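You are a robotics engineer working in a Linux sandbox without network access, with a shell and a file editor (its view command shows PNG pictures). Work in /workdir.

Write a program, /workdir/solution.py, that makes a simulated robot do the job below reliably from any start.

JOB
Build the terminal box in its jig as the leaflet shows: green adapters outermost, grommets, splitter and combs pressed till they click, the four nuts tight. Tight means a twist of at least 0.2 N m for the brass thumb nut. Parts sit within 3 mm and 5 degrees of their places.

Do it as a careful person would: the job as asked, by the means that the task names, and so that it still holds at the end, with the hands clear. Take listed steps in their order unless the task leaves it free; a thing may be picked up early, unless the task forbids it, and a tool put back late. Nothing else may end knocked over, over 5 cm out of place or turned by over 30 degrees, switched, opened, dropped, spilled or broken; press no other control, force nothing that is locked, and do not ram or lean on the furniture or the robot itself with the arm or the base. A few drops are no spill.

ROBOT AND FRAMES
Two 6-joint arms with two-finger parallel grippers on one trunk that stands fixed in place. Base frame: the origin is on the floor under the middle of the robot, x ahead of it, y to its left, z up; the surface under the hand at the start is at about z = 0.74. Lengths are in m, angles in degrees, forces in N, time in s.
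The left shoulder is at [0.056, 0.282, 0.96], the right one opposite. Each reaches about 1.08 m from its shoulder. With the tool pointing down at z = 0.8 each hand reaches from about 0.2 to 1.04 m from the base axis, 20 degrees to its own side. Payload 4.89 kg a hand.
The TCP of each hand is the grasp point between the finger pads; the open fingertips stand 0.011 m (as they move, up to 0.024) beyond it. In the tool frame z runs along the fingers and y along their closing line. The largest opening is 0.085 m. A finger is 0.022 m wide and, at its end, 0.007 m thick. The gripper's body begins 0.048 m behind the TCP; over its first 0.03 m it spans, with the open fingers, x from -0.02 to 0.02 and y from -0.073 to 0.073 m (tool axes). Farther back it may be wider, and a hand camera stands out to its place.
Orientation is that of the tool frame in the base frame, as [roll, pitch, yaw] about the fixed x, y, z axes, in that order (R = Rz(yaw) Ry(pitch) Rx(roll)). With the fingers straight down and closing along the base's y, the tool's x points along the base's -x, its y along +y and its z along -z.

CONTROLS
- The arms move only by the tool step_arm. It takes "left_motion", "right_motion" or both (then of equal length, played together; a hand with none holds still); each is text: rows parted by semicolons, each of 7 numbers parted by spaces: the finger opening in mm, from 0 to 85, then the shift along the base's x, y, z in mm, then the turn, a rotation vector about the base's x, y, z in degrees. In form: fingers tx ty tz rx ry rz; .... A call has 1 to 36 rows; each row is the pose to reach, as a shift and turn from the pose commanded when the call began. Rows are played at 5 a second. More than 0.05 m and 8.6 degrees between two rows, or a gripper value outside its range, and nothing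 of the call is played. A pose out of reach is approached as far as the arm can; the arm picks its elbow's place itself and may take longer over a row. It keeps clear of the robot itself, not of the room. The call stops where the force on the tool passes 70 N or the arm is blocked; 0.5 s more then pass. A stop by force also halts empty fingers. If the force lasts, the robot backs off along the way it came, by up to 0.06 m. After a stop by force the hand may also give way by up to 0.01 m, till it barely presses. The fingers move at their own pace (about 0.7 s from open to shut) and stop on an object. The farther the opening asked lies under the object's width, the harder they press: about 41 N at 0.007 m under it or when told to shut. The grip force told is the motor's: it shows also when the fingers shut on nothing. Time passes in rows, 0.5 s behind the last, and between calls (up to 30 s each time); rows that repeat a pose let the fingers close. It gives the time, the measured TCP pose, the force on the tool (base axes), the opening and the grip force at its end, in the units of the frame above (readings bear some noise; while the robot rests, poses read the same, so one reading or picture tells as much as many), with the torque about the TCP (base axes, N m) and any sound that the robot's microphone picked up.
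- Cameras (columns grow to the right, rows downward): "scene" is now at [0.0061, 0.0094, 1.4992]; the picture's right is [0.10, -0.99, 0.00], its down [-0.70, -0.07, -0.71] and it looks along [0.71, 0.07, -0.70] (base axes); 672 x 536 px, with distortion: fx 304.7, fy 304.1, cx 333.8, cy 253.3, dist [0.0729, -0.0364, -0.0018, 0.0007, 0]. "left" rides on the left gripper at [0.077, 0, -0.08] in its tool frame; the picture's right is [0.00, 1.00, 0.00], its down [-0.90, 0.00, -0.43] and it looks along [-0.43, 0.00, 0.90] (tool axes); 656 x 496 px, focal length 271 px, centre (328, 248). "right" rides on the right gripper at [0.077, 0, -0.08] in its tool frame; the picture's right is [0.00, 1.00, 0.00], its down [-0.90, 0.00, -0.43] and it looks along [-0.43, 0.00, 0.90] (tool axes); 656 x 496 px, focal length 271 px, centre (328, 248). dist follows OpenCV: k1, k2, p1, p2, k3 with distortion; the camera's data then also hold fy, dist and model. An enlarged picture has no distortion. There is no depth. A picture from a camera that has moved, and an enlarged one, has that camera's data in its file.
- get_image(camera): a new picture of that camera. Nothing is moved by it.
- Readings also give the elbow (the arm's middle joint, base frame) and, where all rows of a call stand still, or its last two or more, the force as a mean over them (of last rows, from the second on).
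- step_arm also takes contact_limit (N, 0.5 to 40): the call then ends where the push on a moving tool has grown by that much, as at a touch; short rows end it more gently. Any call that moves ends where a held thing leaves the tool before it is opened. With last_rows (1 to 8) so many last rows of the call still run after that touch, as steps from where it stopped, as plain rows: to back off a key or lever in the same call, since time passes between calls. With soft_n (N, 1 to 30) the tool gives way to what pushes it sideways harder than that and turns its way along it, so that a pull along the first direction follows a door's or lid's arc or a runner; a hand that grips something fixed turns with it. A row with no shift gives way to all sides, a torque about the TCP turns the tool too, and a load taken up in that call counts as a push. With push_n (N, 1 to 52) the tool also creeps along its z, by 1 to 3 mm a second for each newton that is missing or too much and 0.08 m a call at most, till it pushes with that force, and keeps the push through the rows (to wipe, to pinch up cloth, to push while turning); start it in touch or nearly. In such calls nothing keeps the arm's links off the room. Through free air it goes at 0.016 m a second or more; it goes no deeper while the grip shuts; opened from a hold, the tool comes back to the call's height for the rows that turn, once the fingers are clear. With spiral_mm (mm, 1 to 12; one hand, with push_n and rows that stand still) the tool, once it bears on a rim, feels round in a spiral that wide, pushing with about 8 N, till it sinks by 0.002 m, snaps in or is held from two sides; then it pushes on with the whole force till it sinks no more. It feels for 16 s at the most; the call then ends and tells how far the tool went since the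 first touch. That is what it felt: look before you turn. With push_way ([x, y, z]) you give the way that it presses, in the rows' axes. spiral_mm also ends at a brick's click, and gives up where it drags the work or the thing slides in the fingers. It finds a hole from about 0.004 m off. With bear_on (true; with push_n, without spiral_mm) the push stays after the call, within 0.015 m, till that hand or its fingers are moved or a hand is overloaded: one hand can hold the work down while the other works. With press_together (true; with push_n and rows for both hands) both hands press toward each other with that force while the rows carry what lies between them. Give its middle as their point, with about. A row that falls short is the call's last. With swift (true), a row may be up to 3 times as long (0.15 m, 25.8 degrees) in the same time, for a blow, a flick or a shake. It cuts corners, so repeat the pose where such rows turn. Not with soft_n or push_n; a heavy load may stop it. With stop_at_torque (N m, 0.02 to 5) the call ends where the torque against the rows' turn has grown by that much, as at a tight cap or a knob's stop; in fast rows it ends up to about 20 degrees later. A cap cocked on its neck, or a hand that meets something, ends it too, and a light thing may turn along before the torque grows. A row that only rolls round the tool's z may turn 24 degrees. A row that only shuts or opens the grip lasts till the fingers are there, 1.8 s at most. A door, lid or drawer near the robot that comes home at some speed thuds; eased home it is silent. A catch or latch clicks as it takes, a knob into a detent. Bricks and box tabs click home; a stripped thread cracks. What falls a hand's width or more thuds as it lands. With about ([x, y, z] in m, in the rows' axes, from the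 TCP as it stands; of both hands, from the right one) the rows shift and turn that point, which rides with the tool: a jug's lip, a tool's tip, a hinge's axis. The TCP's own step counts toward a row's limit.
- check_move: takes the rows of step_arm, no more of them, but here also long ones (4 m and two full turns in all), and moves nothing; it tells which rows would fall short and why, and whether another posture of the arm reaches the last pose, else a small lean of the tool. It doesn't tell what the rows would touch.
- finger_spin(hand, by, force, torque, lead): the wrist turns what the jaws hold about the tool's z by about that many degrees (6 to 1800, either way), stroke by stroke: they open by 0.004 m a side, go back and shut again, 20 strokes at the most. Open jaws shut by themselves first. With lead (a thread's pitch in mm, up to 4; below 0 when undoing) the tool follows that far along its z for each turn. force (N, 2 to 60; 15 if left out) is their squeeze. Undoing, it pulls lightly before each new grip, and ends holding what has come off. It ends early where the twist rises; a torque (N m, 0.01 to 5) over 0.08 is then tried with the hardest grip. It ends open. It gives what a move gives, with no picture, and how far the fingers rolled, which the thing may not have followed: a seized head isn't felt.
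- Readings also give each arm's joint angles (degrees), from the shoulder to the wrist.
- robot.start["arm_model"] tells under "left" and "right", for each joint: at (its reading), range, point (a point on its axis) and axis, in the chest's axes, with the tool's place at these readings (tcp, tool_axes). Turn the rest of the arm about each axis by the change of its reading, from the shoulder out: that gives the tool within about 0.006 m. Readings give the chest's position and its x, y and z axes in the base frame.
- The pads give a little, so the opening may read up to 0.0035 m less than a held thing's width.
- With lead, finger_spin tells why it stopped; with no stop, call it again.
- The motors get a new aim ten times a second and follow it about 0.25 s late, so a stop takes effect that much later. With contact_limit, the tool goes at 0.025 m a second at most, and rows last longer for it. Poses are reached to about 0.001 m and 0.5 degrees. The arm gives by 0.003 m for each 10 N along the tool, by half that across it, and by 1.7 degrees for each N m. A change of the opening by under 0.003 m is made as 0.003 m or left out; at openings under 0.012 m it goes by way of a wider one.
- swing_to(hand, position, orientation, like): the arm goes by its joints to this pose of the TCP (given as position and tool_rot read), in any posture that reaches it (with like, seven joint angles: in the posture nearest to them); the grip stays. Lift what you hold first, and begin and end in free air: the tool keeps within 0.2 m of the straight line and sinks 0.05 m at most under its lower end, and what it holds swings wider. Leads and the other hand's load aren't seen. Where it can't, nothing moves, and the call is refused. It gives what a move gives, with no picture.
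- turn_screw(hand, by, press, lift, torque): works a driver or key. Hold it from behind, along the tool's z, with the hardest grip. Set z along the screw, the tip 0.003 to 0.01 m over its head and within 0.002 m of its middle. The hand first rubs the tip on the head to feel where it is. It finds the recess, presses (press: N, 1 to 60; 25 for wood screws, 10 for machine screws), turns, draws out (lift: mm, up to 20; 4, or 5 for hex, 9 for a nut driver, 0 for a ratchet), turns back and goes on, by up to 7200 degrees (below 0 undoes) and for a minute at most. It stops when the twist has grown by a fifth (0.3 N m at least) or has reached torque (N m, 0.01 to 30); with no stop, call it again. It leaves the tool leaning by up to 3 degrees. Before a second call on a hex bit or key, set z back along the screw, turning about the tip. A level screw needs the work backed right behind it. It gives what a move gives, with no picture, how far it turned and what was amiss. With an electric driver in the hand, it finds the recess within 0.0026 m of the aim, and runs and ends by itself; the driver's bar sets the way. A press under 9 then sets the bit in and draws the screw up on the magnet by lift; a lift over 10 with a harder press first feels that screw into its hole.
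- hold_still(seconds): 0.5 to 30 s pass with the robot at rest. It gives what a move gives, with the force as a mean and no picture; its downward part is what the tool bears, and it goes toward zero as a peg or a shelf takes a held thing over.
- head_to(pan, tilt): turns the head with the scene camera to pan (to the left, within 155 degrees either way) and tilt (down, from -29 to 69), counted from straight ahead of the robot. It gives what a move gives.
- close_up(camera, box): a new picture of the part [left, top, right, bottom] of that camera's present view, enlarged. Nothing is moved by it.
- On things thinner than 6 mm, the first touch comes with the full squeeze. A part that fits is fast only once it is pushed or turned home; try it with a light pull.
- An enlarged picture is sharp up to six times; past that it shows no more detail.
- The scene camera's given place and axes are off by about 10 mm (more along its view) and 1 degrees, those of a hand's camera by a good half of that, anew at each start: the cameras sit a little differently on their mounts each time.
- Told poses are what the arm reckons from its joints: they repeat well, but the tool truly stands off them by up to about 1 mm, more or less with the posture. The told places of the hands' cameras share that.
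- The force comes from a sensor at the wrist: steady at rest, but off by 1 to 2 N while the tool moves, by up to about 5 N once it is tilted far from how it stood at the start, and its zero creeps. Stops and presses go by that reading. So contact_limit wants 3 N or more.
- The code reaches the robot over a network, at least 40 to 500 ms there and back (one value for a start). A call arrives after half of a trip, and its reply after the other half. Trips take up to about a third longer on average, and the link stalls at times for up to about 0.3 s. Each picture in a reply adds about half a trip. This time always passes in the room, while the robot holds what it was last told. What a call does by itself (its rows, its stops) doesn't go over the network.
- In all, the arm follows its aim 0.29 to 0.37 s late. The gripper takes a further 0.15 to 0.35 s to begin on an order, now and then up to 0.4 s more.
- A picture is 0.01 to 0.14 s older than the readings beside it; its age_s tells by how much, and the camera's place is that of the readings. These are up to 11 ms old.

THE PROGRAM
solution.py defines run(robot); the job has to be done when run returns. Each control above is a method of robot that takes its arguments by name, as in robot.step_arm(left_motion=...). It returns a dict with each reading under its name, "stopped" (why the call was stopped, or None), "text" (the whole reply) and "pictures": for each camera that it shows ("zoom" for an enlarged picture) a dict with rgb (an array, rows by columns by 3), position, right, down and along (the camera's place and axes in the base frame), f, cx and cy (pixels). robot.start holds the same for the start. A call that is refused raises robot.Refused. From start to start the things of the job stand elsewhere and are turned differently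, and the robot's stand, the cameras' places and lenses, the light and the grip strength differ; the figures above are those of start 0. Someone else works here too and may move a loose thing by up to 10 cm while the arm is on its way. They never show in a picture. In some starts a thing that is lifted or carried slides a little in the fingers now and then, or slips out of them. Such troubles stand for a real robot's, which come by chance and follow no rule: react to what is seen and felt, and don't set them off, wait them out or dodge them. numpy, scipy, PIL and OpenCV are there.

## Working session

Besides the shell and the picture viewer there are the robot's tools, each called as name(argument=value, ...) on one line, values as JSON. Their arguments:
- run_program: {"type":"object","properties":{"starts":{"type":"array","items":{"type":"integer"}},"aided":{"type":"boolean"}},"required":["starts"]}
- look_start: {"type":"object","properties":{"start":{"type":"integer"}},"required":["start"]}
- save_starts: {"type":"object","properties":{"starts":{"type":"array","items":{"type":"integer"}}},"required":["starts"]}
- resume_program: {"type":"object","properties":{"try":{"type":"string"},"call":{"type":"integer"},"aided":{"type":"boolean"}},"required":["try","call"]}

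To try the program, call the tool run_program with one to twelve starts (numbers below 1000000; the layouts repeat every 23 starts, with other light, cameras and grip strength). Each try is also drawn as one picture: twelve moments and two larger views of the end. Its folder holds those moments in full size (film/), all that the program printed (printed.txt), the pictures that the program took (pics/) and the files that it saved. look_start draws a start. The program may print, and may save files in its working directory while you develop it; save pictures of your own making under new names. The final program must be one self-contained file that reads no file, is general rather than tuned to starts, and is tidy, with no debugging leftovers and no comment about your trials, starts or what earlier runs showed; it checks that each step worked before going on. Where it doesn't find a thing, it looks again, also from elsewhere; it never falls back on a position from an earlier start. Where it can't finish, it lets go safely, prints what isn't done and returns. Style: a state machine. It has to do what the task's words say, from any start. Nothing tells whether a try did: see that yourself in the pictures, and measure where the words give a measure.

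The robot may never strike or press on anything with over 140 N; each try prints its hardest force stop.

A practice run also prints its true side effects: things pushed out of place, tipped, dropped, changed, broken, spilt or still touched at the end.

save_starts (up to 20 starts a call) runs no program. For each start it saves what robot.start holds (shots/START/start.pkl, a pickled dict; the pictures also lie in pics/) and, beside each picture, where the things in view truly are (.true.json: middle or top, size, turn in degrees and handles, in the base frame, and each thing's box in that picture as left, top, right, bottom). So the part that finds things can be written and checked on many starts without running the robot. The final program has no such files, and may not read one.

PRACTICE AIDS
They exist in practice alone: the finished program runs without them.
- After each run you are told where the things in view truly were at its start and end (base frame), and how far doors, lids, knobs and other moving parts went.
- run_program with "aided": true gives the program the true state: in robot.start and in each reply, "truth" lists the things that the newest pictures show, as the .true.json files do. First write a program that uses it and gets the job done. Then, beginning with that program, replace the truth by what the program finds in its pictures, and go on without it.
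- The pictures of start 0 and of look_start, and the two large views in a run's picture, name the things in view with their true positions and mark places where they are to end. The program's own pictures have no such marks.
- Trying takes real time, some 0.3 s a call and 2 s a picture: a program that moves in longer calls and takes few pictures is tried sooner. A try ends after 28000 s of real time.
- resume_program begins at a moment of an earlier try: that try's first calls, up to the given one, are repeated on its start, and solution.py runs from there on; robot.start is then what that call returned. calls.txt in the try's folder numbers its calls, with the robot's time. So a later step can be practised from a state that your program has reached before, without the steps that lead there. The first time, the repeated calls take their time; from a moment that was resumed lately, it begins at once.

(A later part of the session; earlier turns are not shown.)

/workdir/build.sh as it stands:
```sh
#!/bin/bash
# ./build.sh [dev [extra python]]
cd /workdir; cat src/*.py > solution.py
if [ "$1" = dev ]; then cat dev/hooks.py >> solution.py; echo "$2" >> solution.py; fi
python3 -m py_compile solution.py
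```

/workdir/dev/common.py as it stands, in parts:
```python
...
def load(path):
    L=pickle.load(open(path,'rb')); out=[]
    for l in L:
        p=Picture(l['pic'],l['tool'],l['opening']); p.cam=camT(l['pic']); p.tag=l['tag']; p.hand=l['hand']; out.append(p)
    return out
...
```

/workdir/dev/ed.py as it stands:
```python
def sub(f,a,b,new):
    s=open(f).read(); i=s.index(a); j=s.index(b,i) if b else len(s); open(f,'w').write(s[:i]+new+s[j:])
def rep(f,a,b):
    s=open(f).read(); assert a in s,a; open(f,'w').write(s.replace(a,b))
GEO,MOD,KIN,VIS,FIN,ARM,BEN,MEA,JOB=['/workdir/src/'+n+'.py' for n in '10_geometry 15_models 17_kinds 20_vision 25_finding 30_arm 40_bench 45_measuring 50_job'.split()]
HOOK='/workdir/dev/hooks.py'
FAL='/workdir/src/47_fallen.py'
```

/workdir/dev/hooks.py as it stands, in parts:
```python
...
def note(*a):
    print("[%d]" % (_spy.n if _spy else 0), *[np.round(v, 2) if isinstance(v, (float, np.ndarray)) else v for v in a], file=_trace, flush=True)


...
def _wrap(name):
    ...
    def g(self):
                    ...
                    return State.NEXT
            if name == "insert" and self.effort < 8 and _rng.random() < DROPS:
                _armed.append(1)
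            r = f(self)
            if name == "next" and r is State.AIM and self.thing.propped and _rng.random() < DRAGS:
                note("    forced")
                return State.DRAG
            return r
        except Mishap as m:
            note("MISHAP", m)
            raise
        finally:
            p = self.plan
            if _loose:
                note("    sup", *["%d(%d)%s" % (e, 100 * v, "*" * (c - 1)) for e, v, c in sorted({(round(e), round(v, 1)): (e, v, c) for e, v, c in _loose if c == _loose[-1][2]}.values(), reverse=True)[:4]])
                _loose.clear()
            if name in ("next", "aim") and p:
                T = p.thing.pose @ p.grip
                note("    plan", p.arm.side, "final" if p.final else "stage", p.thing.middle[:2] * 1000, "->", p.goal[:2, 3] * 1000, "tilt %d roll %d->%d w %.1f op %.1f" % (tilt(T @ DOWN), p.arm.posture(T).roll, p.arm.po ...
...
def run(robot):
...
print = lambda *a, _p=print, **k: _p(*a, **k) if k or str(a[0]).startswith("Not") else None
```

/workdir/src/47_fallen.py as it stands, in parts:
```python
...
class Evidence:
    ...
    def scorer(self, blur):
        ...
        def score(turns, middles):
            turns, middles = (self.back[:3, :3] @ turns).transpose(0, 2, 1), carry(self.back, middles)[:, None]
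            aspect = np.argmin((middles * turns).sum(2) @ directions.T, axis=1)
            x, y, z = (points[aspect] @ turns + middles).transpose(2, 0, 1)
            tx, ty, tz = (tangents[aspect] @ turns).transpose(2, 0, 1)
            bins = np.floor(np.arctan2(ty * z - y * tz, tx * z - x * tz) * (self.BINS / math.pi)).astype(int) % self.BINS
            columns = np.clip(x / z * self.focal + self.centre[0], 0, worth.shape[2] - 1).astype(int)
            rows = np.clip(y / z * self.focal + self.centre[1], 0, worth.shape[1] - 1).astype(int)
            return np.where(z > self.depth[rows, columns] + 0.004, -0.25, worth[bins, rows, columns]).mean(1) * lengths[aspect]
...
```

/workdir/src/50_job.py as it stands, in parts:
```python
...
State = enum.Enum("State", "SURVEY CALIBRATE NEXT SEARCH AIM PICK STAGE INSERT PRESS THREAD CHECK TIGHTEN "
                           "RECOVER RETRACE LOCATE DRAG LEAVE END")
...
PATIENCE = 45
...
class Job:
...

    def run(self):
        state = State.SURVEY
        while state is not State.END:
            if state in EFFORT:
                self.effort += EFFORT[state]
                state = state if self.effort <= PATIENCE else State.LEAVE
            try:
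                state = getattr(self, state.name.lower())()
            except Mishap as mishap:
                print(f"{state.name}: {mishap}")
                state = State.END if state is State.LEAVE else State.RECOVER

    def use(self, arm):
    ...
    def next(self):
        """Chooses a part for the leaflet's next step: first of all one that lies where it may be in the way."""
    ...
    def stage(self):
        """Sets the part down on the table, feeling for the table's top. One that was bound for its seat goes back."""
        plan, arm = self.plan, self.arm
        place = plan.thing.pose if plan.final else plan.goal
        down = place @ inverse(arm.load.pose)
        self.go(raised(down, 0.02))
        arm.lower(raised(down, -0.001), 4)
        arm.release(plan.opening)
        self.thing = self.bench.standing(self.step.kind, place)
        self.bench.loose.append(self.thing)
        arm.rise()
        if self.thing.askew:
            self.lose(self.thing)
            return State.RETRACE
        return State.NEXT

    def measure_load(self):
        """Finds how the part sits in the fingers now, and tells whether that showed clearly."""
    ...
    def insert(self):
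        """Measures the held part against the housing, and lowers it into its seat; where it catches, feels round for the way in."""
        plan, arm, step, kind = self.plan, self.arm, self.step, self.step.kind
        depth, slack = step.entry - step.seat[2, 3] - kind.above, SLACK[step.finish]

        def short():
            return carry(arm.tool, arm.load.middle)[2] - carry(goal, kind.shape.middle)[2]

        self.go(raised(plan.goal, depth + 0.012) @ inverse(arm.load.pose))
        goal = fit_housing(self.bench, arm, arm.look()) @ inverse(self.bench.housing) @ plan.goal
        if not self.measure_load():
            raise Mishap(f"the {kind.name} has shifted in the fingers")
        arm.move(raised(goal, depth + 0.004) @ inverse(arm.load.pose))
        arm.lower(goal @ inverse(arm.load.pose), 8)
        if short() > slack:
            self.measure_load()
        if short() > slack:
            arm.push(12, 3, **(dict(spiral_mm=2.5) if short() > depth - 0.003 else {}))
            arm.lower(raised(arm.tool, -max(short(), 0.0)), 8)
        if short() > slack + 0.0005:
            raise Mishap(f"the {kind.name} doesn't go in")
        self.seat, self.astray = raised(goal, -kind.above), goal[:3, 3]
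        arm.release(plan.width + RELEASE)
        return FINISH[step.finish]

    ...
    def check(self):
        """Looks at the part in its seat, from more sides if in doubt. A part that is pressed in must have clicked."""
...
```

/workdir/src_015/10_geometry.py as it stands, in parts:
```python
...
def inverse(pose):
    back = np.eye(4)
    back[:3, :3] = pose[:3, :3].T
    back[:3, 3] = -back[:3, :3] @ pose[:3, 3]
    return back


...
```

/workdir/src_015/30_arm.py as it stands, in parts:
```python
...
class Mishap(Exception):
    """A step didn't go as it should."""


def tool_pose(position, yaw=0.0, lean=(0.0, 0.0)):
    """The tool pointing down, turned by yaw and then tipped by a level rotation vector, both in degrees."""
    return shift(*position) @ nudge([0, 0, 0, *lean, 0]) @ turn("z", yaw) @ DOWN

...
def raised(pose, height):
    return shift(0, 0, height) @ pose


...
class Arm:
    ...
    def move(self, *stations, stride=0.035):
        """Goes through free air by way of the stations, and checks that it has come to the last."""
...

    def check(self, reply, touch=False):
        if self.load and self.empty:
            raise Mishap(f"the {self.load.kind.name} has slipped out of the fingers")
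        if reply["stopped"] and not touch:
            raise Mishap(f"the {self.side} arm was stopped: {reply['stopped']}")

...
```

```bash
cd /workdir && sed -n 1,70p runs/016_start48/trace.txt | cut -c1-230
```

```text
[0] SURVEY white cassette left t=0
[5] CALIBRATE white cassette right t=12
[11]      fit_mount [-0.6  3.7 -1.3 -0.2 -0.2  0.  -4.7 -1.2 -0.7  0.4] ev 6818 sup [0.81 0.79 0.76 0.61 0.61 0.61] 16766
[19]      fit_mount [ 1.   0.6  0.5  0.4  0.2 -0.3 -0.   0.2  0.   0.2] ev 6001 sup [0.8  0.74 0.73 0.58 0.59 0.58] 16950
[19]     things nut93 com89 gre90 whi83 gro87 spl62 nut93 yel100 gro46 lid85 gas75 nut98 spl78 gre96 cap93 blu95 nut93 blu98 cov99 [794.89 149.99 740.02] -89.91 [array([-80.  , 243.35,   0.  ,   0.  ,   0.  ,   4.15])]
[19]     plan left final [692.11 618.34] -> [781.87 161.97] tilt 0 roll 52->-101 w 56.0 op 68.0 cpu 0.1
[19] AIM white cassette left t=61
[22]     sup 612(91) 295(97)
[22]     plan left final [692.61 617.57] -> [781.87 161.97] tilt 0 roll 52->-101 w 56.0 op 68.0 cpu 3.0
[22] PICK white cassette left t=83
[24]      fit_loose [-0.   0.   0.1  0.   0.   0. ] ev 99 sup [0.92 0.01] 1493
[24] MISHAP the white cassette isn't where it was
[24] RECOVER white cassette left t=89
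[25] RETRACE white cassette left t=91
[27]     plan left final [723.91 698.08] -> [781.87 161.97] tilt 0 roll 57->-101 w 56.0 op 68.0 cpu 0.0
[27] AIM white cassette left t=94
[30]     sup 629(92) 298(97)
[30]     plan left final [724.24 697.13] -> [781.87 161.97] tilt 0 roll 57->-101 w 56.0 op 68.0 cpu 3.1
[30] PICK white cassette left t=99
[32]      fit_loose [-0.   0.   0.1  0.   0.  -0. ] ev 1131 sup [0.92 0.87] 1492
[38] INSERT white cassette left t=113
[40]      fit_housing [-0.1 -0.1  0.1  0.   0.  -0. ] ev 861 sup 0.52 3310
[41]      fit_held= [-0.3  0.1 -0.1  0.1 -0.  -0.1] 0.82 cpu 0
[43]     short 0.38 [-0.2, 0.9, -0.3]
[44] CHECK white cassette left t=127
[47]      fit_seated [ 0.1 -0.7  0.6 -0.2  0.   0.3] ev 647 sup 0.92 780
[48]     plan left final [696.46 501.52] -> [781.87 161.97] tilt 0 roll 16->-9 w 40.0 op 52.0 cpu 0.2
[48] AIM comb left t=132
[51]     sup -5(66) -185(6) -189(9) -197(6)
[51]     plan left final [696.79 502.25] -> [781.87 161.97] tilt 0 roll 17->-9 w 40.0 op 52.0 cpu 3.5
[51] PICK comb left t=136
[53]      fit_loose [-0.2 -0.  -0.2  0.   0.  -0.2] ev 160 sup [0.67 0.89] 557
[59] INSERT comb left t=150
[59] DROPPED
[60]     step_arm [] z 54.2 F [-0.2, 0.6, 0.1] op 31.9 
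[60] MISHAP the comb has slipped out of the fingers
[60] RECOVER comb left t=156
[62] RETRACE comb left t=159
[66]     plan left final [827.07 610.07] -> [781.87 161.97] tilt 0 roll 30->80 w 22.0 op 34.0 cpu 0.0
[66] AIM comb left t=168
[69]     sup 147(84) 146(84) -207(5) -208(5)
[69]     plan left final [827.42 609.16] -> [781.87 161.97] tilt 0 roll 31->80 w 22.0 op 34.0 cpu 1.1
[69] PICK comb left t=175
[71]      fit_loose [-0.1  0.  -0.2  0.   0.  -0. ] ev 270 sup [0.85 0.84] 485
[77] INSERT comb left t=187
[79]      fit_housing [ 0.  -0.1  0.3  0.   0.  -0. ] ev 631 sup 0.52 2672
[80]      fit_held= [-0.2  0.2 -0.  -0.1 -0.2 -0.4] 0.71 cpu 0
[83]     step_arm ['contact_limit'] z 51.0 F [0.6, 0.6, 1.4] op 22.1 stopped in row 4 (left hand): touch
[83]     short 8.19 [0.6, 0.6, 1.4]
[84]      fit_held= [ 0.   0.1  0.  -0.  -0.1 -0.1] 0.67 cpu 0
[85]     step_arm ['push_n', 'spiral_mm'] z 50.8 F [2.1, -2.9, 9.8] op 22.1 the left tool went since the first touch: [-0.0016, -0.0012, 0.0]
[86]     step_arm ['contact_limit'] z 50.9 F [0.7, -0.2, 1.6] op 22.1 stopped in row 5 (left hand): touch
[86]     short 8.09 [0.7, -0.2, 1.6]
[86] MISHAP the comb doesn't go in
[86] RECOVER comb left t=215
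[88] STAGE comb left t=218
[92]     plan left final [827.34 609.16] -> [781.87 161.97] tilt 0 roll 31->80 w 22.0 op 34.0 cpu 0.0
[92] AIM comb left t=230
[95]     sup 149(84) 148(84) 148(84) -207(6)
[95]     plan left final [827.91 608.46] -> [781.87 161.97] tilt 0 roll 31->80 w 22.0 op 34.0 cpu 1.3
[95] PICK comb left t=232
[97]      fit_loose [-0.2  0.1 -0.1  0.   0.   0. ] ev 241 sup [0.84 0.82] 485
[103] INSERT comb left t=244
[105]      fit_housing [ 0.1 -0.5  0.2  0.   0.  -0. ] ev 553 sup 0.52 2645
[106]      fit_held= [ 0.8  0.3  0.  -0.2 -0.  -0.5] 0.71 cpu 0
[109] MISHAP the left arm fell short
[109] RECOVER comb left t=252
[111] STAGE comb left t=256
[113]     step_arm ['contact_limit'] z 28.5 F [0.6, 0.5, -0.1] op 22.1 stopped in row 11 (left hand): touch
[115]     plan left final [827.73 608.52] -> [781.87 161.97] tilt 0 roll 31->80 w 22.0 op 34.0 cpu 0.0
```

```bash
cd /workdir && awk -F'[][]' '$2>=165 && $2<=370' runs/016_start65/trace.txt | cut -c1-230 | head -130
```

```text
[167]      fit_seated [ 0.   0.5  0.9  0.2 -0.1 -0.1] ev 857 sup 0.80 1268
[168]     plan left final [672.57  22.03] -> [715.46 169.82] tilt 0 roll -52->-9 w 24.6 op 36.6 cpu 0.2
[168] AIM nut left t=419
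[171]     sup 68(69) 67(68) 66(68) -30(42)
[171]     plan left final [672.67  21.53] -> [715.46 169.82] tilt 0 roll -52->-9 w 24.6 op 36.6 cpu 3.4
[171] PICK nut left t=425
[173]      fit_loose [-0.  -0.1  0.3  0.   0.   0. ] ev 156 sup [0.68 0.77] 404
[178] INSERT nut left t=440
[178] DROPPED
[179]     step_arm [] z 107.1 F [-0.7, 0.2, 0.9] op 16.4 
[179] MISHAP the nut has slipped out of the fingers
[179] RECOVER nut left t=445
[181]     plan left final [652.53 213.22] -> [715.46 169.82] tilt 0 roll -6->-9 w 24.6 op 36.6 cpu 0.1
[181] AIM nut left t=447
[184]     sup 89(72) 89(72) -23(43) -24(43)
[184]     plan left final [652.38 212.68] -> [715.46 169.82] tilt 0 roll -6->-9 w 24.6 op 36.6 cpu 3.5
[184] PICK nut left t=451
[186]      fit_loose [-0.   0.   0.2  0.   0.   0. ] ev 185 sup [0.72 0.76] 403
[191] INSERT nut left t=466
[193]      fit_housing [ 0.1 -0.4  0.3  0.   0.   0.1] ev 56 sup 0.47 654
[194]      fit_held= [-0.1  0.1 -0.  -0.   0.  -0. ] 0.82 cpu 0
[198]     step_arm ['contact_limit'] z 102.4 F [0.7, 1.5, 3.2] op 24.0 stopped in row 4 (left hand): touch
[198]     short 15.87 [0.7, 1.5, 3.2]
[199]      fit_held= [  9.5  -0.4  -6.5   0.1 -17.1  -0. ] 0.59 cpu 0
[200]     step_arm ['push_n', 'spiral_mm'] z 102.7 F [-3.8, -0.5, 9.5] op 24.0 the left tool went since the first touch: [0.0019, 0.002, 0.0004]
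[201]     step_arm ['contact_limit'] z 102.9 F [-1.1, -0.4, 3.4] op 24.0 stopped in row 5 (left hand): touch
[201]     short 23.99 [-1.1, -0.4, 3.4]
[201] MISHAP the nut doesn't go in
[201] RECOVER nut left t=494
[203] STAGE nut left t=497
[205]     step_arm ['contact_limit'] z 26.4 F [-0.1, 0.5, 0.7] op 24.0 stopped in row 9 (left hand): touch
[207]     plan left final [652.36 212.69] -> [715.46 169.82] tilt 0 roll -6->-9 w 24.6 op 36.6 cpu 0.1
[207] AIM nut left t=507
[210]     sup 80(69) 80(69) 79(69) -24(43)
[210]     plan left final [650.46 213.08] -> [715.46 169.82] tilt 0 roll -6->-9 w 24.6 op 36.6 cpu 3.6
[210] PICK nut left t=510
[212]      fit_loose [-0.1  0.   0.6  0.   0.   0. ] ev 143 sup [0.68 0.74] 404
[217] INSERT nut left t=526
[217] DROPPED
[218]     step_arm [] z 107.5 F [-0.5, 0.5, 0.5] op 24.0 
[218] MISHAP the left arm was stopped: the held thing left the tool
[218] RECOVER nut left t=531
[220] STAGE nut left t=533
[224]     plan left final [650.39 213.11] -> [715.46 169.82] tilt 0 roll -6->-9 w 24.6 op 36.6 cpu 0.1
[224] AIM nut left t=543
[227]     sup 87(72) 81(71) -26(43) -39(33)
[227]     plan left final [649.97 213.29] -> [715.46 169.82] tilt 0 roll -6->-9 w 24.6 op 36.6 cpu 3.6
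[227] PICK nut left t=546
[229]      fit_loose [-0.   0.1  0.1  0.   0.   0. ] ev 164 sup [0.7  0.75] 403
[234] INSERT nut left t=562
[236]      fit_housing [ 0.5 -0.6  0.2  0.   0.   0.1] ev -26 sup 0.40 563
[237]      fit_held= [ 0.1  0.   0.  -0.   0.   0. ] 0.82 cpu 0
[240] MISHAP the left arm fell short
[240] RECOVER nut left t=569
[242] STAGE nut left t=572
[246]     plan left final [649.94 213.39] -> [715.46 169.82] tilt 0 roll -6->-9 w 24.6 op 36.6 cpu 0.1
[246] AIM nut left t=582
[250]     sup 84(71) 84(71) 82(71) -25(43)
[250]     plan left final [648.68 213.36] -> [715.46 169.82] tilt 0 roll -6->-9 w 24.6 op 36.6 cpu 3.8
[250] PICK nut left t=586
[252]      fit_loose [-0.1  0.2  0.3  0.   0.   0. ] ev 122 sup [0.65 0.74] 403
[258] INSERT nut left t=604
[260]      fit_housing [ 0.4 -0.6  0.3  0.   0.   0.1] ev -14 sup 0.41 565
[261]      fit_held= [-0.3  0.  -0.  -0.1  0.  -0. ] 0.83 cpu 0
[265]     step_arm ['contact_limit'] z 102.7 F [-1.4, 0.4, 3.7] op 24.0 stopped in row 4 (left hand): touch
[265]     short 15.56 [-1.4, 0.4, 3.7]
[266]      fit_held= [ 0.  -0.3 12.3  0.   0.   0. ] 0.42 cpu 0
[267] THREAD nut left t=614
[270]     finger_spin ['hand', 'by', 'force', 'lead'] z 88.3 F [-1.1, 0.7, 0.7] op 36.4 fingers rolled: 1060.0 strokes: 7
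[271]     finger_spin ['hand', 'by', 'force', 'lead'] z 87.8 F [-0.6, 0.6, 0.9] op 37.2 fingers rolled: 380.0 strokes: 4
[271] CHECK nut left t=725
[274]      fit_seated [ 0.7  1.   3.1 -0.1  0.3 -0.1] ev -47 sup 0.35 205
[276]      fit_seated [ 0.1  1.   3.6  0.4  0.6 -0. ] ev -72 sup [0.42 0.34] 404
[278]      fit_seated [ 0.1  1.   3.5  0.6  0.4 -0.2] ev -80 sup [0.42 0.38 0.38] 614
[278] LOCATE nut left t=743
[280]      newcomers= ref 249 [(66, -25)] cpu 0
[286]      fit_fallen= 0.00 propped [-68. -72.  85.] tilt 106 gap 6.2 cpu 0
[293]      fit_fallen= 0.74 propped [-70. -79.  83.] tilt 0 gap 8.9 cpu 1
[293]     plan left stage [716.62 170.25] -> [666.62 170.25] tilt 0 roll 20->-10 w 24.6 op 36.6 cpu 0.1
[293] AIM nut left t=781
[297]     sup 179(77)*
[297]     plan left stage [716.72 170.4 ] -> [666.72 170.4 ] tilt 1 roll -5->-5 w 24.6 op 36.6 cpu 0.3
[297] PICK nut left t=794
[299]      fit_loose [-0.1 -0.1 -0.7 -0.6  0.7  0.2] ev 224 sup [0.77 0.7  0.76] 608
[306] STAGE nut left t=814
[310]     plan left final [666.72 170.4 ] -> [715.46 169.82] tilt 0 roll 8->-9 w 24.6 op 36.6 cpu 0.1
[310] AIM nut left t=824
[313]     sup 72(70) 60(68) -46(32) -48(30)
[313]     plan left final [666.89 170.75] -> [715.46 169.82] tilt 0 roll -10->-9 w 24.6 op 36.6 cpu 1.6
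[313] PICK nut left t=827
[315]      fit_loose [-0.1  0.2  0.3  0.   0.   0. ] ev 84 sup [0.62 0.71] 403
[320] INSERT nut left t=841
[322]      fit_housing [ 0.2 -0.3  0.3  0.   0.  -0. ] ev 0 sup 0.42 551
[323]      fit_held= [ 0.1  0.1  0.   0.1  0.1 -0. ] 0.81 cpu 0
[327]     step_arm ['contact_limit'] z 98.3 F [-1.0, 0.5, 2.6] op 24.0 stopped in row 5 (left hand): touch
[327]     short 12.15 [-1.0, 0.5, 2.6]
[328]      fit_held= [ 10.1  -0.4  -6.   -0.1 -17.   -0. ] 0.57 cpu 0
[329]     step_arm ['push_n', 'spiral_mm'] z 98.9 F [-4.3, -0.7, 9.8] op 24.0 the left tool went since the first touch: [0.0014, 0.0022, 0.0008]
[330]     step_arm ['contact_limit'] z 99.0 F [-1.1, 0.0, 2.2] op 24.0 stopped in row 5 (left hand): touch
[330]     short 19.92 [-1.1, 0.0, 2.2]
[330] MISHAP the nut doesn't go in
[330] RECOVER nut left t=869
[332] STAGE nut left t=871
[334]     step_arm ['contact_limit'] z 26.4 F [-0.5, 0.1, -0.2] op 24.0 stopped in row 10 (left hand): touch
[336]     plan left final [666.83 171.  ] -> [715.46 169.82] tilt 0 roll -10->-9 w 24.6 op 36.6 cpu 0.1
[336] AIM nut left t=881
[339]     sup 61(68) 61(68) -27(42) -28(42)
[339]     plan left final [665.07 172.44] -> [715.46 169.82] tilt 0 roll -10->-9 w 24.6 op 36.6 cpu 2.0
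[339] PICK nut left t=885
[341]      fit_loose [-0.  -0.1  0.2  0.   0.   0. ] ev 133 sup [0.68 0.74] 403
[347] INSERT nut left t=900
[349]      fit_housing [ 0.4 -0.6  0.1  0.   0.  -0.1] ev 18 sup 0.44 554
[350]      fit_held= [-0.2  0.  -0.  -0.1  0.  -0. ] 0.82 cpu 0
[354]     step_arm ['contact_limit'] z 98.8 F [-0.7, 0.7, 2.9] op 24.0 stopped in row 5 (left hand): touch
[354]     short 12.87 [-0.7, 0.7, 2.9]
[355]      fit_held= [ 0.   0.2 11.9 -0.1  0.1 -0. ] 0.46 cpu 0
[356] THREAD nut left t=910
[360]     finger_spin ['hand', 'by', 'force', 'lead'] z 88.2 F [-0.6, 0.2, 0.7] op 37.2 fingers rolled: 995.0 strokes: 10 stopped: it turns too hard, or the strokes slip, at about 0.48 N m
[360] CHECK nut left t=1009
[363]      fit_seated [-0.1  0.1  1.6  0.2 -0.   0. ] ev 7 sup 0.46 204
[364]     plan left stage [950.44  78.66] -> [875.44 253.66] tilt 10 roll 48->60 w 24.6 op 36.6 cpu 0.1
[364] AIM nut left t=1013
[367]     sup 80(77) 80(77) -49(31) -54(33)
[367]     plan left stage [951.91  79.54] -> [876.91 254.54] tilt 10 roll 17->29 w 24.6 op 36.6 cpu 1.4
[367] PICK nut left t=1020
[369]      fit_loose [-0.1  0.   0.2  0.   0.   0. ] ev 179 sup [0.78 0.79] 381
```

```bash
cd /workdir && awk -F'[][]' '$2>=370' runs/016_start65/trace.txt | grep -v "fit_loose\|  sup \|fit_housing\|RECOVER\|PICK\|AIM" | cut -c1-200 | head -150
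```

```text
[374] STAGE nut left t=1034
[378]     plan left final [876.91 254.54] -> [875.06  29.37] tilt 0 roll -32->13 w 24.6 op 36.6 cpu 0.0
[381]     plan left final [877.56 254.89] -> [875.06  29.37] tilt 0 roll -32->13 w 24.6 op 36.6 cpu 2.6
[388] INSERT nut left t=1064
[388] DROPPED
[389]     step_arm [] z 113.6 F [-0.6, 0.6, 0.7] op 16.4 
[389] MISHAP the nut has slipped out of the fingers
[391] RETRACE nut left t=1070
[395] LOCATE nut left t=1080
[397]      newcomers= ref 380 [(-35, 231)] cpu 0
[403]      fit_fallen= 0.58 flat [-268.   57.    8.] tilt 180 gap -4.8 cpu 1
[403]     plan right stage [ 763.21 -349.62] -> [ 638.21 -174.62] tilt 0 roll 84->100 w 24.6 op 36.6 cpu 0.1
[407]     plan right stage [ 764.25 -349.45] -> [ 639.25 -174.45] tilt 0 roll 84->100 w 24.6 op 36.6 cpu 1.3
[414] STAGE nut right t=1128
[416]     step_arm ['contact_limit'] z 28.4 F [1.8, 0.9, 0.4] op 24.8 stopped in row 11 (right hand): touch
[418]     plan left final [ 639.25 -174.45] -> [874.99  30.04] tilt 0 roll 23->13 w 24.6 op 36.6 cpu 0.1
[422]     plan left final [ 639.29 -175.63] -> [875.06  29.37] tilt 0 roll 23->13 w 24.6 op 36.6 cpu 1.5
[429] INSERT nut left t=1163
[429] DROPPED
[430]     step_arm [] z 107.2 F [1.3, 3.1, 0.7] op 24.0 
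[430] MISHAP the left arm was stopped: the held thing left the tool
[432] STAGE nut left t=1172
[437]     plan left final [ 639.26 -175.59] -> [875.06  29.37] tilt 0 roll 23->13 w 24.6 op 36.6 cpu 0.1
[440]     plan left final [ 640.7  -174.78] -> [875.06  29.37] tilt 0 roll 23->13 w 24.6 op 36.6 cpu 1.5
[448] INSERT nut left t=1203
[452]      fit_held= [-0.3  0.1 -0.  -0.1 -0.1  0. ] 0.76 cpu 0
[455] MISHAP the left arm fell short
[457] STAGE nut left t=1215
[461]     plan left final [ 640.55 -174.87] -> [875.06  29.37] tilt 0 roll 23->13 w 24.6 op 36.6 cpu 0.0
[464]     plan left final [ 640.77 -176.5 ] -> [875.06  29.37] tilt 0 roll 23->13 w 24.6 op 36.6 cpu 1.5
[471] INSERT nut left t=1242
[475]      fit_held= [ 0.2 -0.   0.  -0.   0.1 -0. ] 0.77 cpu 0
[478] MISHAP the left arm fell short
[480] STAGE nut left t=1255
[484]     plan left final [ 640.99 -176.33] -> [875.06  29.37] tilt 0 roll 23->13 w 24.6 op 36.6 cpu 0.1
[487]     plan left final [ 641.16 -176.05] -> [875.06  29.37] tilt 0 roll 23->13 w 24.6 op 36.6 cpu 1.4
[494] INSERT nut left t=1283
[498]      fit_held= [ 0.1 -0.   0.   0.   0.2  0. ] 0.76 cpu 0
[501]     step_arm ['contact_limit'] z 88.9 F [-0.9, 0.5, 1.1] op 24.0 stopped in row 4 (left hand): touch
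[501]     short 2.80 [-0.9, 0.5, 1.1]
[502] THREAD nut left t=1294
[505]     finger_spin ['hand', 'by', 'force', 'lead'] z 97.7 F [-1.2, 0.4, 0.5] op 36.8 fingers rolled: 141.0 strokes: 5 stopped: it turns too hard, or the strokes slip, at about 1.54 N m
[505] CHECK nut left t=1332
[508]      fit_seated [-1.1 -2.5 -4.   0.9 -0.2  0. ] ev -98 sup 0.11 201
[510]      fit_seated [-1.8 -0.4  7.8  0.3 -0.6 -0.1] ev -174 sup [0.17 0.13] 403
[512]      fit_seated [-0.7 -1.  -3.5  0.6  0.  -0.1] ev -287 sup [0.09 0.13 0.12] 611
[512] LOCATE nut left t=1349
[514]      newcomers= ref 366 [(146, 44)] cpu 0
[520]      fit_fallen= 0.68 flat [ 32. 239.   8.] tilt 0 gap 3.5 cpu 1
[520]     plan left stage [1034.57   66.82] -> [884.57 291.82] tilt 29 roll -2->10 w 24.6 op 40.9 cpu 0.3
[523]     plan left stage [1035.12   66.86] -> [885.12 291.86] tilt 29 roll -2->10 w 24.6 op 40.9 cpu 0.7
[530] STAGE nut left t=1390
[534]     plan left final [885.12 291.86] -> [875.06  29.37] tilt 0 roll 10->13 w 24.6 op 36.6 cpu 0.0
[537]     plan left final [885.69 292.19] -> [875.06  29.37] tilt 0 roll 0->13 w 24.6 op 36.6 cpu 2.3
[544] INSERT nut left t=1419
[545]     step_arm [] z 126.1 F [-1.0, 7.3, -0.7] op 25.2 heard: thud stops so far: 1, the hardest at 80 N stopped in row 9 (left hand): the force on the tool passed its limit at 80 N (the readings ar
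[545] MISHAP the left arm was stopped: stopped in row 9 (left hand): the force on the tool passed its limit at 80 N (the readings are from after the stop); the commanded pose is now the measured one
[547] STAGE nut left t=1425
[551]     plan left final [885.65 292.12] -> [875.06  29.37] tilt 0 roll 0->13 w 24.6 op 36.6 cpu 0.0
[554]     plan left final [878.99 291.31] -> [875.06  29.37] tilt 0 roll 0->13 w 24.6 op 36.6 cpu 2.1
[561] INSERT nut left t=1452
[562]     step_arm [] z 132.4 F [-0.9, 0.7, 1.0] op 24.4 stops so far: 2, the hardest at 85 N stopped in row 8 (left hand): the force on the tool passed its limit at 85 N (the readings are from after 
[562] MISHAP the left arm was stopped: stopped in row 8 (left hand): the force on the tool passed its limit at 85 N (the readings are from after the stop); the commanded pose is now the measured one
[564] STAGE nut left t=1457
[568]     plan left final [878.92 291.34] -> [875.06  29.37] tilt 0 roll 0->13 w 24.6 op 36.6 cpu 0.0
[571]     plan left final [878.76 290.99] -> [875.06  29.37] tilt 0 roll 0->13 w 24.6 op 36.6 cpu 2.4
[578] INSERT nut left t=1485
[579]     step_arm [] z 127.0 F [-0.6, 5.6, -1.7] op 24.4 stops so far: 3, the hardest at 85 N stopped in row 9 (left hand): the force on the tool passed its limit at 83 N (the readings are from after
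[579] MISHAP the left arm was stopped: stopped in row 9 (left hand): the force on the tool passed its limit at 83 N (the readings are from after the stop); the commanded pose is now the measured one
[581] STAGE nut left t=1490
[585]     plan left final [878.82 290.95] -> [875.06  29.37] tilt 0 roll 0->13 w 24.6 op 36.6 cpu 0.0
[588]     plan left final [877.73 291.1 ] -> [875.06  29.37] tilt 0 roll 0->13 w 24.6 op 36.6 cpu 2.3
[596] INSERT nut left t=1518
[597]     step_arm [] z 128.0 F [-1.5, 0.8, 0.0] op 24.0 stops so far: 4, the hardest at 112 N stopped in row 8 (left hand): the force on the tool passed its limit at 112 N (the readings are from afte
[597] MISHAP the left arm was stopped: stopped in row 8 (left hand): the force on the tool passed its limit at 112 N (the readings are from after the stop); the commanded pose is now the measured one
[599] STAGE nut left t=1524
[603]     plan left final [877.73 291.01] -> [875.06  29.37] tilt 0 roll 0->13 w 24.6 op 36.6 cpu 0.0
[606]     plan left final [878.   291.63] -> [875.06  29.37] tilt 0 roll 0->13 w 24.6 op 36.6 cpu 2.2
[615] INSERT nut left t=1554
[616]     step_arm [] z 127.0 F [-1.9, 3.2, 0.8] op 13.6 stops so far: 5, the hardest at 112 N stopped in row 8 (left hand): the force on the tool passed its limit at 91 N (the readings are from after
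[616] MISHAP the nut has slipped out of the fingers
[618] RETRACE nut left t=1558
[622] LOCATE nut left t=1569
[624]      newcomers= ref 605 [(-28, -26), (41, 57), (-16, 22), (-33, 148), (124, 41), (32, -148)] cpu 0
[630]      fit_fallen= 0.33 propped [-103.   50.   49.] tilt 92 gap -3.8 cpu 1
[636]      fit_fallen= 0.38 flat [-147.  147.   12.] tilt 90 gap -4.1 cpu 0
[642]      fit_fallen= 0.18 propped [-94.  80.   4.] tilt 98 gap -4.3 cpu 1
[644]      newcomers= ref 587 [(-24, -27), (89, 48), (-33, 149), (32, -146)] cpu 0
[650]      fit_fallen= 0.38 propped [-103.   51.   48.] tilt 91 gap -4.0 cpu 1
[656]      fit_fallen= 0.00 propped [-147.  194.   -9.] tilt 83 gap -3.6 cpu 0
[656] SEARCH nut left t=1666
[658]     plan left final [601.97  53.8 ] -> [875.06  29.37] tilt 0 roll 7->13 w 24.6 op 36.6 cpu 0.0
[661]     plan left stage [601.64  50.56] -> [626.64  43.06] tilt 45 roll 82->45 w 24.6 op 36.6 cpu 1.6
[670] STAGE nut left t=1701
[672]     step_arm ['contact_limit'] z 24.8 F [-3.0, -0.1, 1.2] op 24.4 stops so far: 5, the hardest at 112 N stopped in row 11 (left hand): touch
[674]     plan left stage [626.64  50.56] -> [626.64  50.56] tilt 45 roll 83->45 w 24.6 op 36.6 cpu 0.1
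[677]     plan left stage [624.71  50.1 ] -> [624.71  50.1 ] tilt 45 roll 83->45 w 24.6 op 36.6 cpu 1.9
[685] STAGE nut left t=1737
[687]     step_arm ['contact_limit'] z 24.9 F [-2.1, -0.3, 0.9] op 24.8 stops so far: 5, the hardest at 112 N stopped in row 11 (left hand): touch
[689]     plan left final [624.71  50.1 ] -> [875.06  29.37] tilt 0 roll 8->13 w 24.6 op 36.6 cpu 0.0
[692]     plan left final [624.93  50.28] -> [875.06  29.37] tilt 0 roll 8->13 w 24.6 op 36.6 cpu 1.7
[699] INSERT nut left t=1769
[703]      fit_held= [-0.2 -0.   0.  -0.   0.1 -0. ] 0.77 cpu 0
[706] MISHAP the left arm fell short
[708] STAGE nut left t=1781
[712]     plan left final [624.85  50.26] -> [875.06  29.37] tilt 0 roll 8->13 w 24.6 op 36.6 cpu 0.0
[715]     plan left final [624.29  51.41] -> [875.06  29.37] tilt 0 roll 8->13 w 24.6 op 36.6 cpu 1.6
[724] INSERT nut left t=1811
[728]      fit_held= [-0.4  0.1  0.   0.   0.1 -0. ] 0.77 cpu 0
[731]     step_arm ['contact_limit'] z 92.7 F [-1.2, 1.3, 3.0] op 24.0 stops so far: 5, the hardest at 112 N stopped in row 8 (left hand): touch
[731]     short 7.00 [-1.2, 1.3, 3.0]
[732] THREAD nut left t=1823
[735]     finger_spin ['hand', 'by', 'force', 'lead'] z 91.0 F [-2.1, 0.4, 0.9] op 36.4 stops so far: 5, the hardest at 112 N fingers rolled: 169.0 strokes: 5 stopped: it turns too hard, or the stroke
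[735] CHECK nut left t=1863
[738]      fit_seated [-1.5 -2.7  1.5  1.  -0.7 -0. ] ev -92 sup 0.12 200
[740]      fit_seated [-0.6 -2.4 -0.8  1.4 -0.5  0.1] ev -201 sup [0.08 0.13] 407
[742]      fit_seated [ 0.4 -0.8  0.4  0.8 -0.1 -0. ] ev -301 sup [0.05 0.11 0.08] 606
[742] LOCATE nut left t=1881
[744]      newcomers= ref 366 [(-39, -15), (55, 138), (136, 171)] cpu 0
[750]      fit_fallen= 0.20 propped [61. 35. 78.] tilt 100 gap 6.6 cpu 1
[756]      fit_fallen= 0.23 propped [-66. 121.  49.] tilt 96 gap 17.1 cpu 1
[762]      fit_fallen= 0.41 propped [68. 73. 48.] tilt 104 gap -7.5 cpu 0
[765]      newcomers= ref 364 [(-21, -9), (-3, 116), (32, -15), (-115, 149), (-153, -13), (44, 174)] cpu 0
[771]      fit_fallen= 0.65 propped [64. 34. 86.] tilt 10 gap 19.4 cpu 1
[771]     plan left stage [829.23  35.52] -> [779.23 -64.48] tilt 0 roll 157->152 w 24.6 op 36.6 cpu 0.1
[775]     plan left stage [829.26  35.32] -> [779.26 -64.68] tilt 0 roll 161->155 w 24.6 op 36.6 cpu 0.2
[784] STAGE nut left t=1987
[786]     step_arm ['contact_limit'] z 27.1 F [-1.8, 0.7, 1.5] op 24.8 stops so far: 5, the hardest at 112 N stopped in row 11 (left hand): touch
[788]     plan left final [779.26 -64.68] -> [875.06  29.37] tilt 0 roll -6->13 w 24.6 op 36.6 cpu 0.1
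[791]     plan left final [779.59 -64.57] -> [875.06  29.37] tilt 0 roll 23->13 w 24.6 op 36.6 cpu 1.9
[799] INSERT nut left t=2020
[803]      fit_held= [0.4 0.  0.  0.  0.2 0. ] 0.77 cpu 0
[806]     step_arm ['contact_limit'] z 101.1 F [-1.9, -1.2, 10.4] op 24.0 stops so far: 5, the hardest at 112 N stopped in row 7 (left hand): touch
[806]     short 15.28 [-1.9, -1.2, 10.4]
[807]      fit_held= [-0.8 -0.1 -0.   0.  -0.   0. ] 0.38 cpu 0
[808]     step_arm ['push_n', 'spiral_mm'] z 86.4 F [-2.1, 1.0, 5.1] op 24.0 the left tool went since the first touch: [0.0003, 0.0012, -0.0149] stops so far: 5, the hardest at 112 N stopped in row 15
[809]     short 0.60 [-2.4, 1.2, 6.6]
[810] THREAD nut left t=2037
[814]     finger_spin ['hand', 'by', 'force', 'lead'] z 87.6 F [-1.8, 0.7, 1.5] op 35.2 stops so far: 5, the hardest at 112 N fingers rolled: 18.0 strokes: 3 stopped: it turns too hard, or the strokes
[814] CHECK nut left t=2064
[817]      fit_seated [ 0.7  0.6 -0.5  0.   0.1  0. ] ev -98 sup 0.12 203
[819]      fit_seated [ 0.9  0.4 -0.5  0.1  0.3  0.1] ev -189 sup [0.12 0.13] 411
[821]      fit_seated [ 0.7  0.5 -0.3  0.3 -0.   0.1] ev -301 sup [0.12 0.13 0.04] 613
[821] LOCATE nut left t=2081
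[823]      newcomers= ref 790 [(-46, 41), (-153, -22)] cpu 0
[829]      fit_fallen= 0.19 propped [39. 16. 47.] tilt 91 gap -4.0 cpu 0
[835]      fit_fallen= 0.33 flat [103. -77.  12.] tilt 90 gap -6.8 cpu 0
[841]      fit_fallen= 0.27 propped [67. 77. 29.] tilt 92 gap -10.4 cpu 0
[843]      newcomers= ref 366 [(3, 5)] cpu 0
[849]      fit_fallen= 0.24 propped [58. 75. 33.] tilt 104 gap -9.7 cpu 0
```

```bash
cd /workdir && cat > dev/loose.py <<'EOF'
# loose.py RUN_startS n [kind]: the list of loose things at the state nearest after call n
import sys,pickle,numpy as np
d=pickle.load(open(f'/workdir/runs/{sys.argv[1]}/log.pkl','rb'))
for n in sys.argv[2].split(','):
    e=next(e for e in d['notes'] if e['who']=='state' and e['n']>=int(n))
    print(e['n'],e['name'],e['astray'], ' | '.join('%s %d,%d %.2f'%(k,p[0,3]*1000,p[1,3]*1000,s) for k,p,s in e['loose'] if len(sys.argv)<4 or sys.argv[3] in k))
EOF
python3 dev/loose.py 016_start48 19,48,62,66; python3 dev/loose.py 016_start71 120,134,138 comb; grep -n "things" runs/016_start71/trace.txt | cut -c1-200; python3 dev/loose.py 016_start65 389,395,403 nut
```

```text
19 next None nut 600,392 0.93 | comb 827,610 0.90 | green adapter 840,-327 0.90 | white cassette 692,618 0.84 | grommet 677,329 0.88 | splitter 716,460 0.63 | nut 647,527 0.94 | yellow cassette 759,332 1.01 | grommet 1176,-113 0.47 | lid 964,208 0.86 | gasket 925,-139 0.76 | nut 662,22 0.98 | splitter 766,-60 0.78 | green adapter 679,-124 0.97 | capsule 744,-169 0.94 | blue adapter 770,-234 0.95 | nut 625,-202 0.93 | blue adapter 650,71 0.98 | cover 898,436 1.00
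48 next None green adapter 840,-327 0.90 | yellow cassette 759,332 1.01 | grommet 1176,-113 0.47 | gasket 925,-139 0.76 | nut 662,22 0.98 | splitter 766,-60 0.78 | green adapter 679,-124 0.97 | capsule 744,-169 0.94 | blue adapter 770,-234 0.95 | nut 625,-202 0.93 | blue adapter 650,71 0.98 | nut 601,393 0.97 | grommet 678,332 0.87 | cover 898,436 0.98 | lid 964,208 0.97 | nut 647,527 0.86 | comb 696,501 0.96 | comb 827,610 0.97 | grommet 701,432 0.93
62 retrace [0.7815806  0.16212808 0.77355685] green adapter 840,-327 0.90 | yellow cassette 759,332 1.01 | grommet 1176,-113 0.47 | gasket 925,-139 0.76 | nut 662,22 0.98 | splitter 766,-60 0.78 | green adapter 679,-124 0.97 | capsule 744,-169 0.94 | blue adapter 770,-234 0.95 | nut 625,-202 0.93 | blue adapter 650,71 0.98 | lid 964,208 0.97 | comb 827,610 0.97 | nut 601,393 1.00 | nut 647,527 1.01 | grommet 676,332 0.92 | grommet 701,432 0.93 | cover 898,436 0.95 | comb 1066,507 0.45
66 next [0.7815806  0.16212808 0.77355685] green adapter 840,-327 0.90 | green adapter 679,-124 0.97 | capsule 744,-169 0.94 | blue adapter 770,-234 0.95 | nut 625,-202 0.93 | nut 601,393 1.00 | comb 1066,507 0.45 | yellow cassette 759,332 1.01 | cover 898,436 0.93 | splitter 766,-60 0.78 | gasket 925,-139 0.76 | nut 660,21 0.97 | blue adapter 649,71 0.98 | lid 964,208 1.00 | grommet 676,332 0.86 | comb 709,442 0.88 | nut 646,528 0.94 | comb 827,610 0.90
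120 next None comb 827,609 0.94 | comb 697,502 0.94
134 retrace [0.78235313 0.1623     0.7731966 ] comb 827,609 0.94
138 next [0.78235313 0.1623     0.7731966 ] comb 827,609 0.94 | comb 710,443 0.84
5:[19]     things nut95 com91 gre90 whi84 gro90 spl60 nut91 gro39 yel99 cov81 lid83 gas77 nut98 com77 gre93 cap91 blu92 nut89 blu100 [795.21 150.11 740.1 ] -89.93 [array([-80.  , 243.96,   0.  ,   0. 
389 recover None nut 763,-349 0.90
395 locate [0.8758793  0.12949487 0.83295944] nut 763,-349 0.90 | nut 646,213 0.40
403 next [0.8758793  0.12949487 0.83295944] nut 763,-349 0.90 | nut 646,213 0.40 | nut 852,367 1.00
```

```bash
cd /workdir && cp -r src src_016 && python3 - <<'EOF'
exec(open('dev/ed.py').read())
rep(FAL, '''            x, y, z = (points[aspect] @ turns + middles).transpose(2, 0, 1)
''', '''            x, y, z = np.maximum(points[aspect] @ turns + middles, np.float32([-9, -9, 0.01])).transpose(2, 0, 1)
''')
rep(ARM, '''    """A step didn't go as it should."""
''', '''    """A step didn't go as it should."""


class Collision(Mishap):
    """The arm has run into something."""
''')
rep(ARM, '''    def check(self, reply, touch=False):
''', '''    def check(self, reply, touch=False):
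        if "passed its limit" in str(reply["stopped"]) and not touch:
            raise Collision(f"the {self.side} hand has met something")
''')
rep(JOB, '''                print(f"{state.name}: {mishap}")
''', '''                print(f"{state.name}: {mishap}")
                self.effort += PATIENCE // 2 * isinstance(mishap, Collision)
''')
rep(JOB, '''        """Sets the part down on the table, feeling for the table's top. One that was bound for its seat goes back."""
''', '''        """Sets the part down on the table, feeling for the table's top.

        One that was bound for its seat goes back; if it didn't go in, what may be in its way is looked for.
        """
''')
rep(JOB, '''            return State.RETRACE
        return State.NEXT

    def measure_load''', '''            return State.RETRACE
        return State.NEXT if self.astray is None else State.LOCATE

    def measure_load''')
rep(JOB, '''        arm.move(raised(goal, depth + 0.004) @ inverse(arm.load.pose))
''', '''        self.seat, self.astray = raised(goal, -kind.above), goal[:3, 3]
        arm.move(raised(goal, depth + 0.004) @ inverse(arm.load.pose))
''')
rep(JOB, '''            raise Mishap(f"the {kind.name} doesn't go in")
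        self.seat, self.astray = raised(goal, -kind.above), goal[:3, 3]
''', '''            raise Mishap(f"the {kind.name} doesn't go in")
''')
EOF
grep -n "astray" src/50_job.py
```

```text
21:    views are pictures of the table from times when all was in order; astray is where a part was last that is now
30:        self.plan = self.thing = self.close_ups = self.seat = self.astray = None
87:        self.astray = thing.middle
158:        return State.NEXT if self.astray is None else State.LOCATE
168:                self.views += [(arm, picture)] * (self.astray is None)
207:        self.link.heard, self.seat, self.astray = "", raised(plan.goal, -thing.kind.above), None
213:                self.astray = thing.middle
235:        return State.NEXT if self.astray is None else State.LOCATE
256:        self.seat, self.astray = raised(goal, -kind.above), goal[:3, 3]
312:                self.steps, self.effort, self.astray = self.steps[1:], 0, None
340:                self.astray, arm.load = carry(arm.tool, arm.load.middle), None
346:        if self.astray is None or not self.missing:
352:        for _ in itertools.islice(self.circle(np.r_[self.astray[:2], TABLE], 0.28, self.arm.posture(self.arm.tool).roll), 2):
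371:        near = np.r_[self.astray[:2], TABLE + 0.025]
```

```bash
cd /workdir && python3 - <<'EOF'
exec(open('dev/ed.py').read())
rep(JOB, '''    def run(self):
        state = State.SURVEY
''', '''    def run(self):
        """Goes from state to state, till the job is done or one step has taken too much effort."""
        state = State.SURVEY
''')
rep(JOB, '''            except Mishap as mishap:
''', '''            except (Mishap, ValueError, cv2.error) as mishap:
''')
rep(HOOK, '''        except Mishap as m:
            note("MISHAP", m)
''', '''        except Exception as m:
            note("MISHAP", m, "" if isinstance(m, Mishap) else "CRASH " + _tb.format_exc().replace("\\n", " | "))
''')
EOF
./build.sh dev && export OMP_NUM_THREADS=1 OPENBLAS_NUM_THREADS=1 && sed -n 1,30p dev/t_fall.py | head -40; ls cases | head -3
```

```text
# t_fall.py CASE... : the search on saved cases; overlays go to v/f_CASE.png
exec(open('/workdir/dev/common.py').read())
import time
def case(name):
    C=pickle.load(open(f'/workdir/cases/{name}.pkl','rb')); st=C['state']; k=C['hand']=='right'
    arms=[Arm(None,h) for h in('left','right')]
    for a,m,c in zip(arms,st['mounts'],st['colours']): a.mount,a.table_colour=m,c
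    b=Bench(); b.housing=st['housing']; b.top=st['top']; b.loose=[Thing(KINDS[a],p,sc) for a,p,sc in st['loose']]
    b.built=[(KINDS[a].shape,s) for a,s in st['built']]; b.leaflet=[(LEAFLET,p) for p in st['leaflet']]
    return b,arms,arms[k],KINDS[st['kind']],[Picture(p['data'],p['tool'],p['opening']) for p in C['pics']],np.r_[st['astray'][:2],TABLE+0.025]
if __name__=='__main__':
  for name in sys.argv[1:]:
    b,arms,arm,kind,P,near=case(name); t0=time.process_time()
    point=newcomers(arm,P[0],P[1],near)[0]; cam=P[1].tool@arm.mount
    g=list(fallen_poses(b,arm,kind,P[2:],cam[:3,3],point)); t1=time.process_time()
    t=fit_fallen(b,arm,kind,g,P[2:]); pickle.dump((t.pose,t.score,t.propped),open(f'/workdir/cases/{name}.res','wb'))
    print('%s %s %.2f%s gap%.0f %.0f+%.0fs'%(name[4:],kind.name[:5],t.score,'' if t.propped else 'F',1000*clearance(kind.shape,t.pose,b.obstacles()),t1-t0,time.process_time()-t1),end=' | ',flush=True)
    im=[draw([s],np.zeros(6),0.5) for s in sights_of(b,arm,t,P[2:])(t.pose)]
    w=P[1].rgb[:,:,::-1].copy(); u,v=np.clip(P[1].pixels(carry(inverse(cam),point)).astype(int)-[164,124],0,[328,248])
    im=[w[v:v+248,u:u+328].copy()]+im
    for i in im: cv2.putText(i,'%s %.2f'%(name[4:],t.score),(4,20),0,0.7,(0,0,255),2)
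    cv2.imwrite(f'/workdir/v/f_{name}.png',np.hstack(im))
013_0_126.pkl
013_0_126.res
013_0_442.pkl
```

```bash
cd /workdir && export OMP_NUM_THREADS=1 OPENBLAS_NUM_THREADS=1 && python3 dev/t_fall.py 013_0_126 013_0_442; echo
```

```text
0_126 yello 0.82 gap-0 3+1s | 0_442 gaske 0.81 gap1 3+1s | 
```

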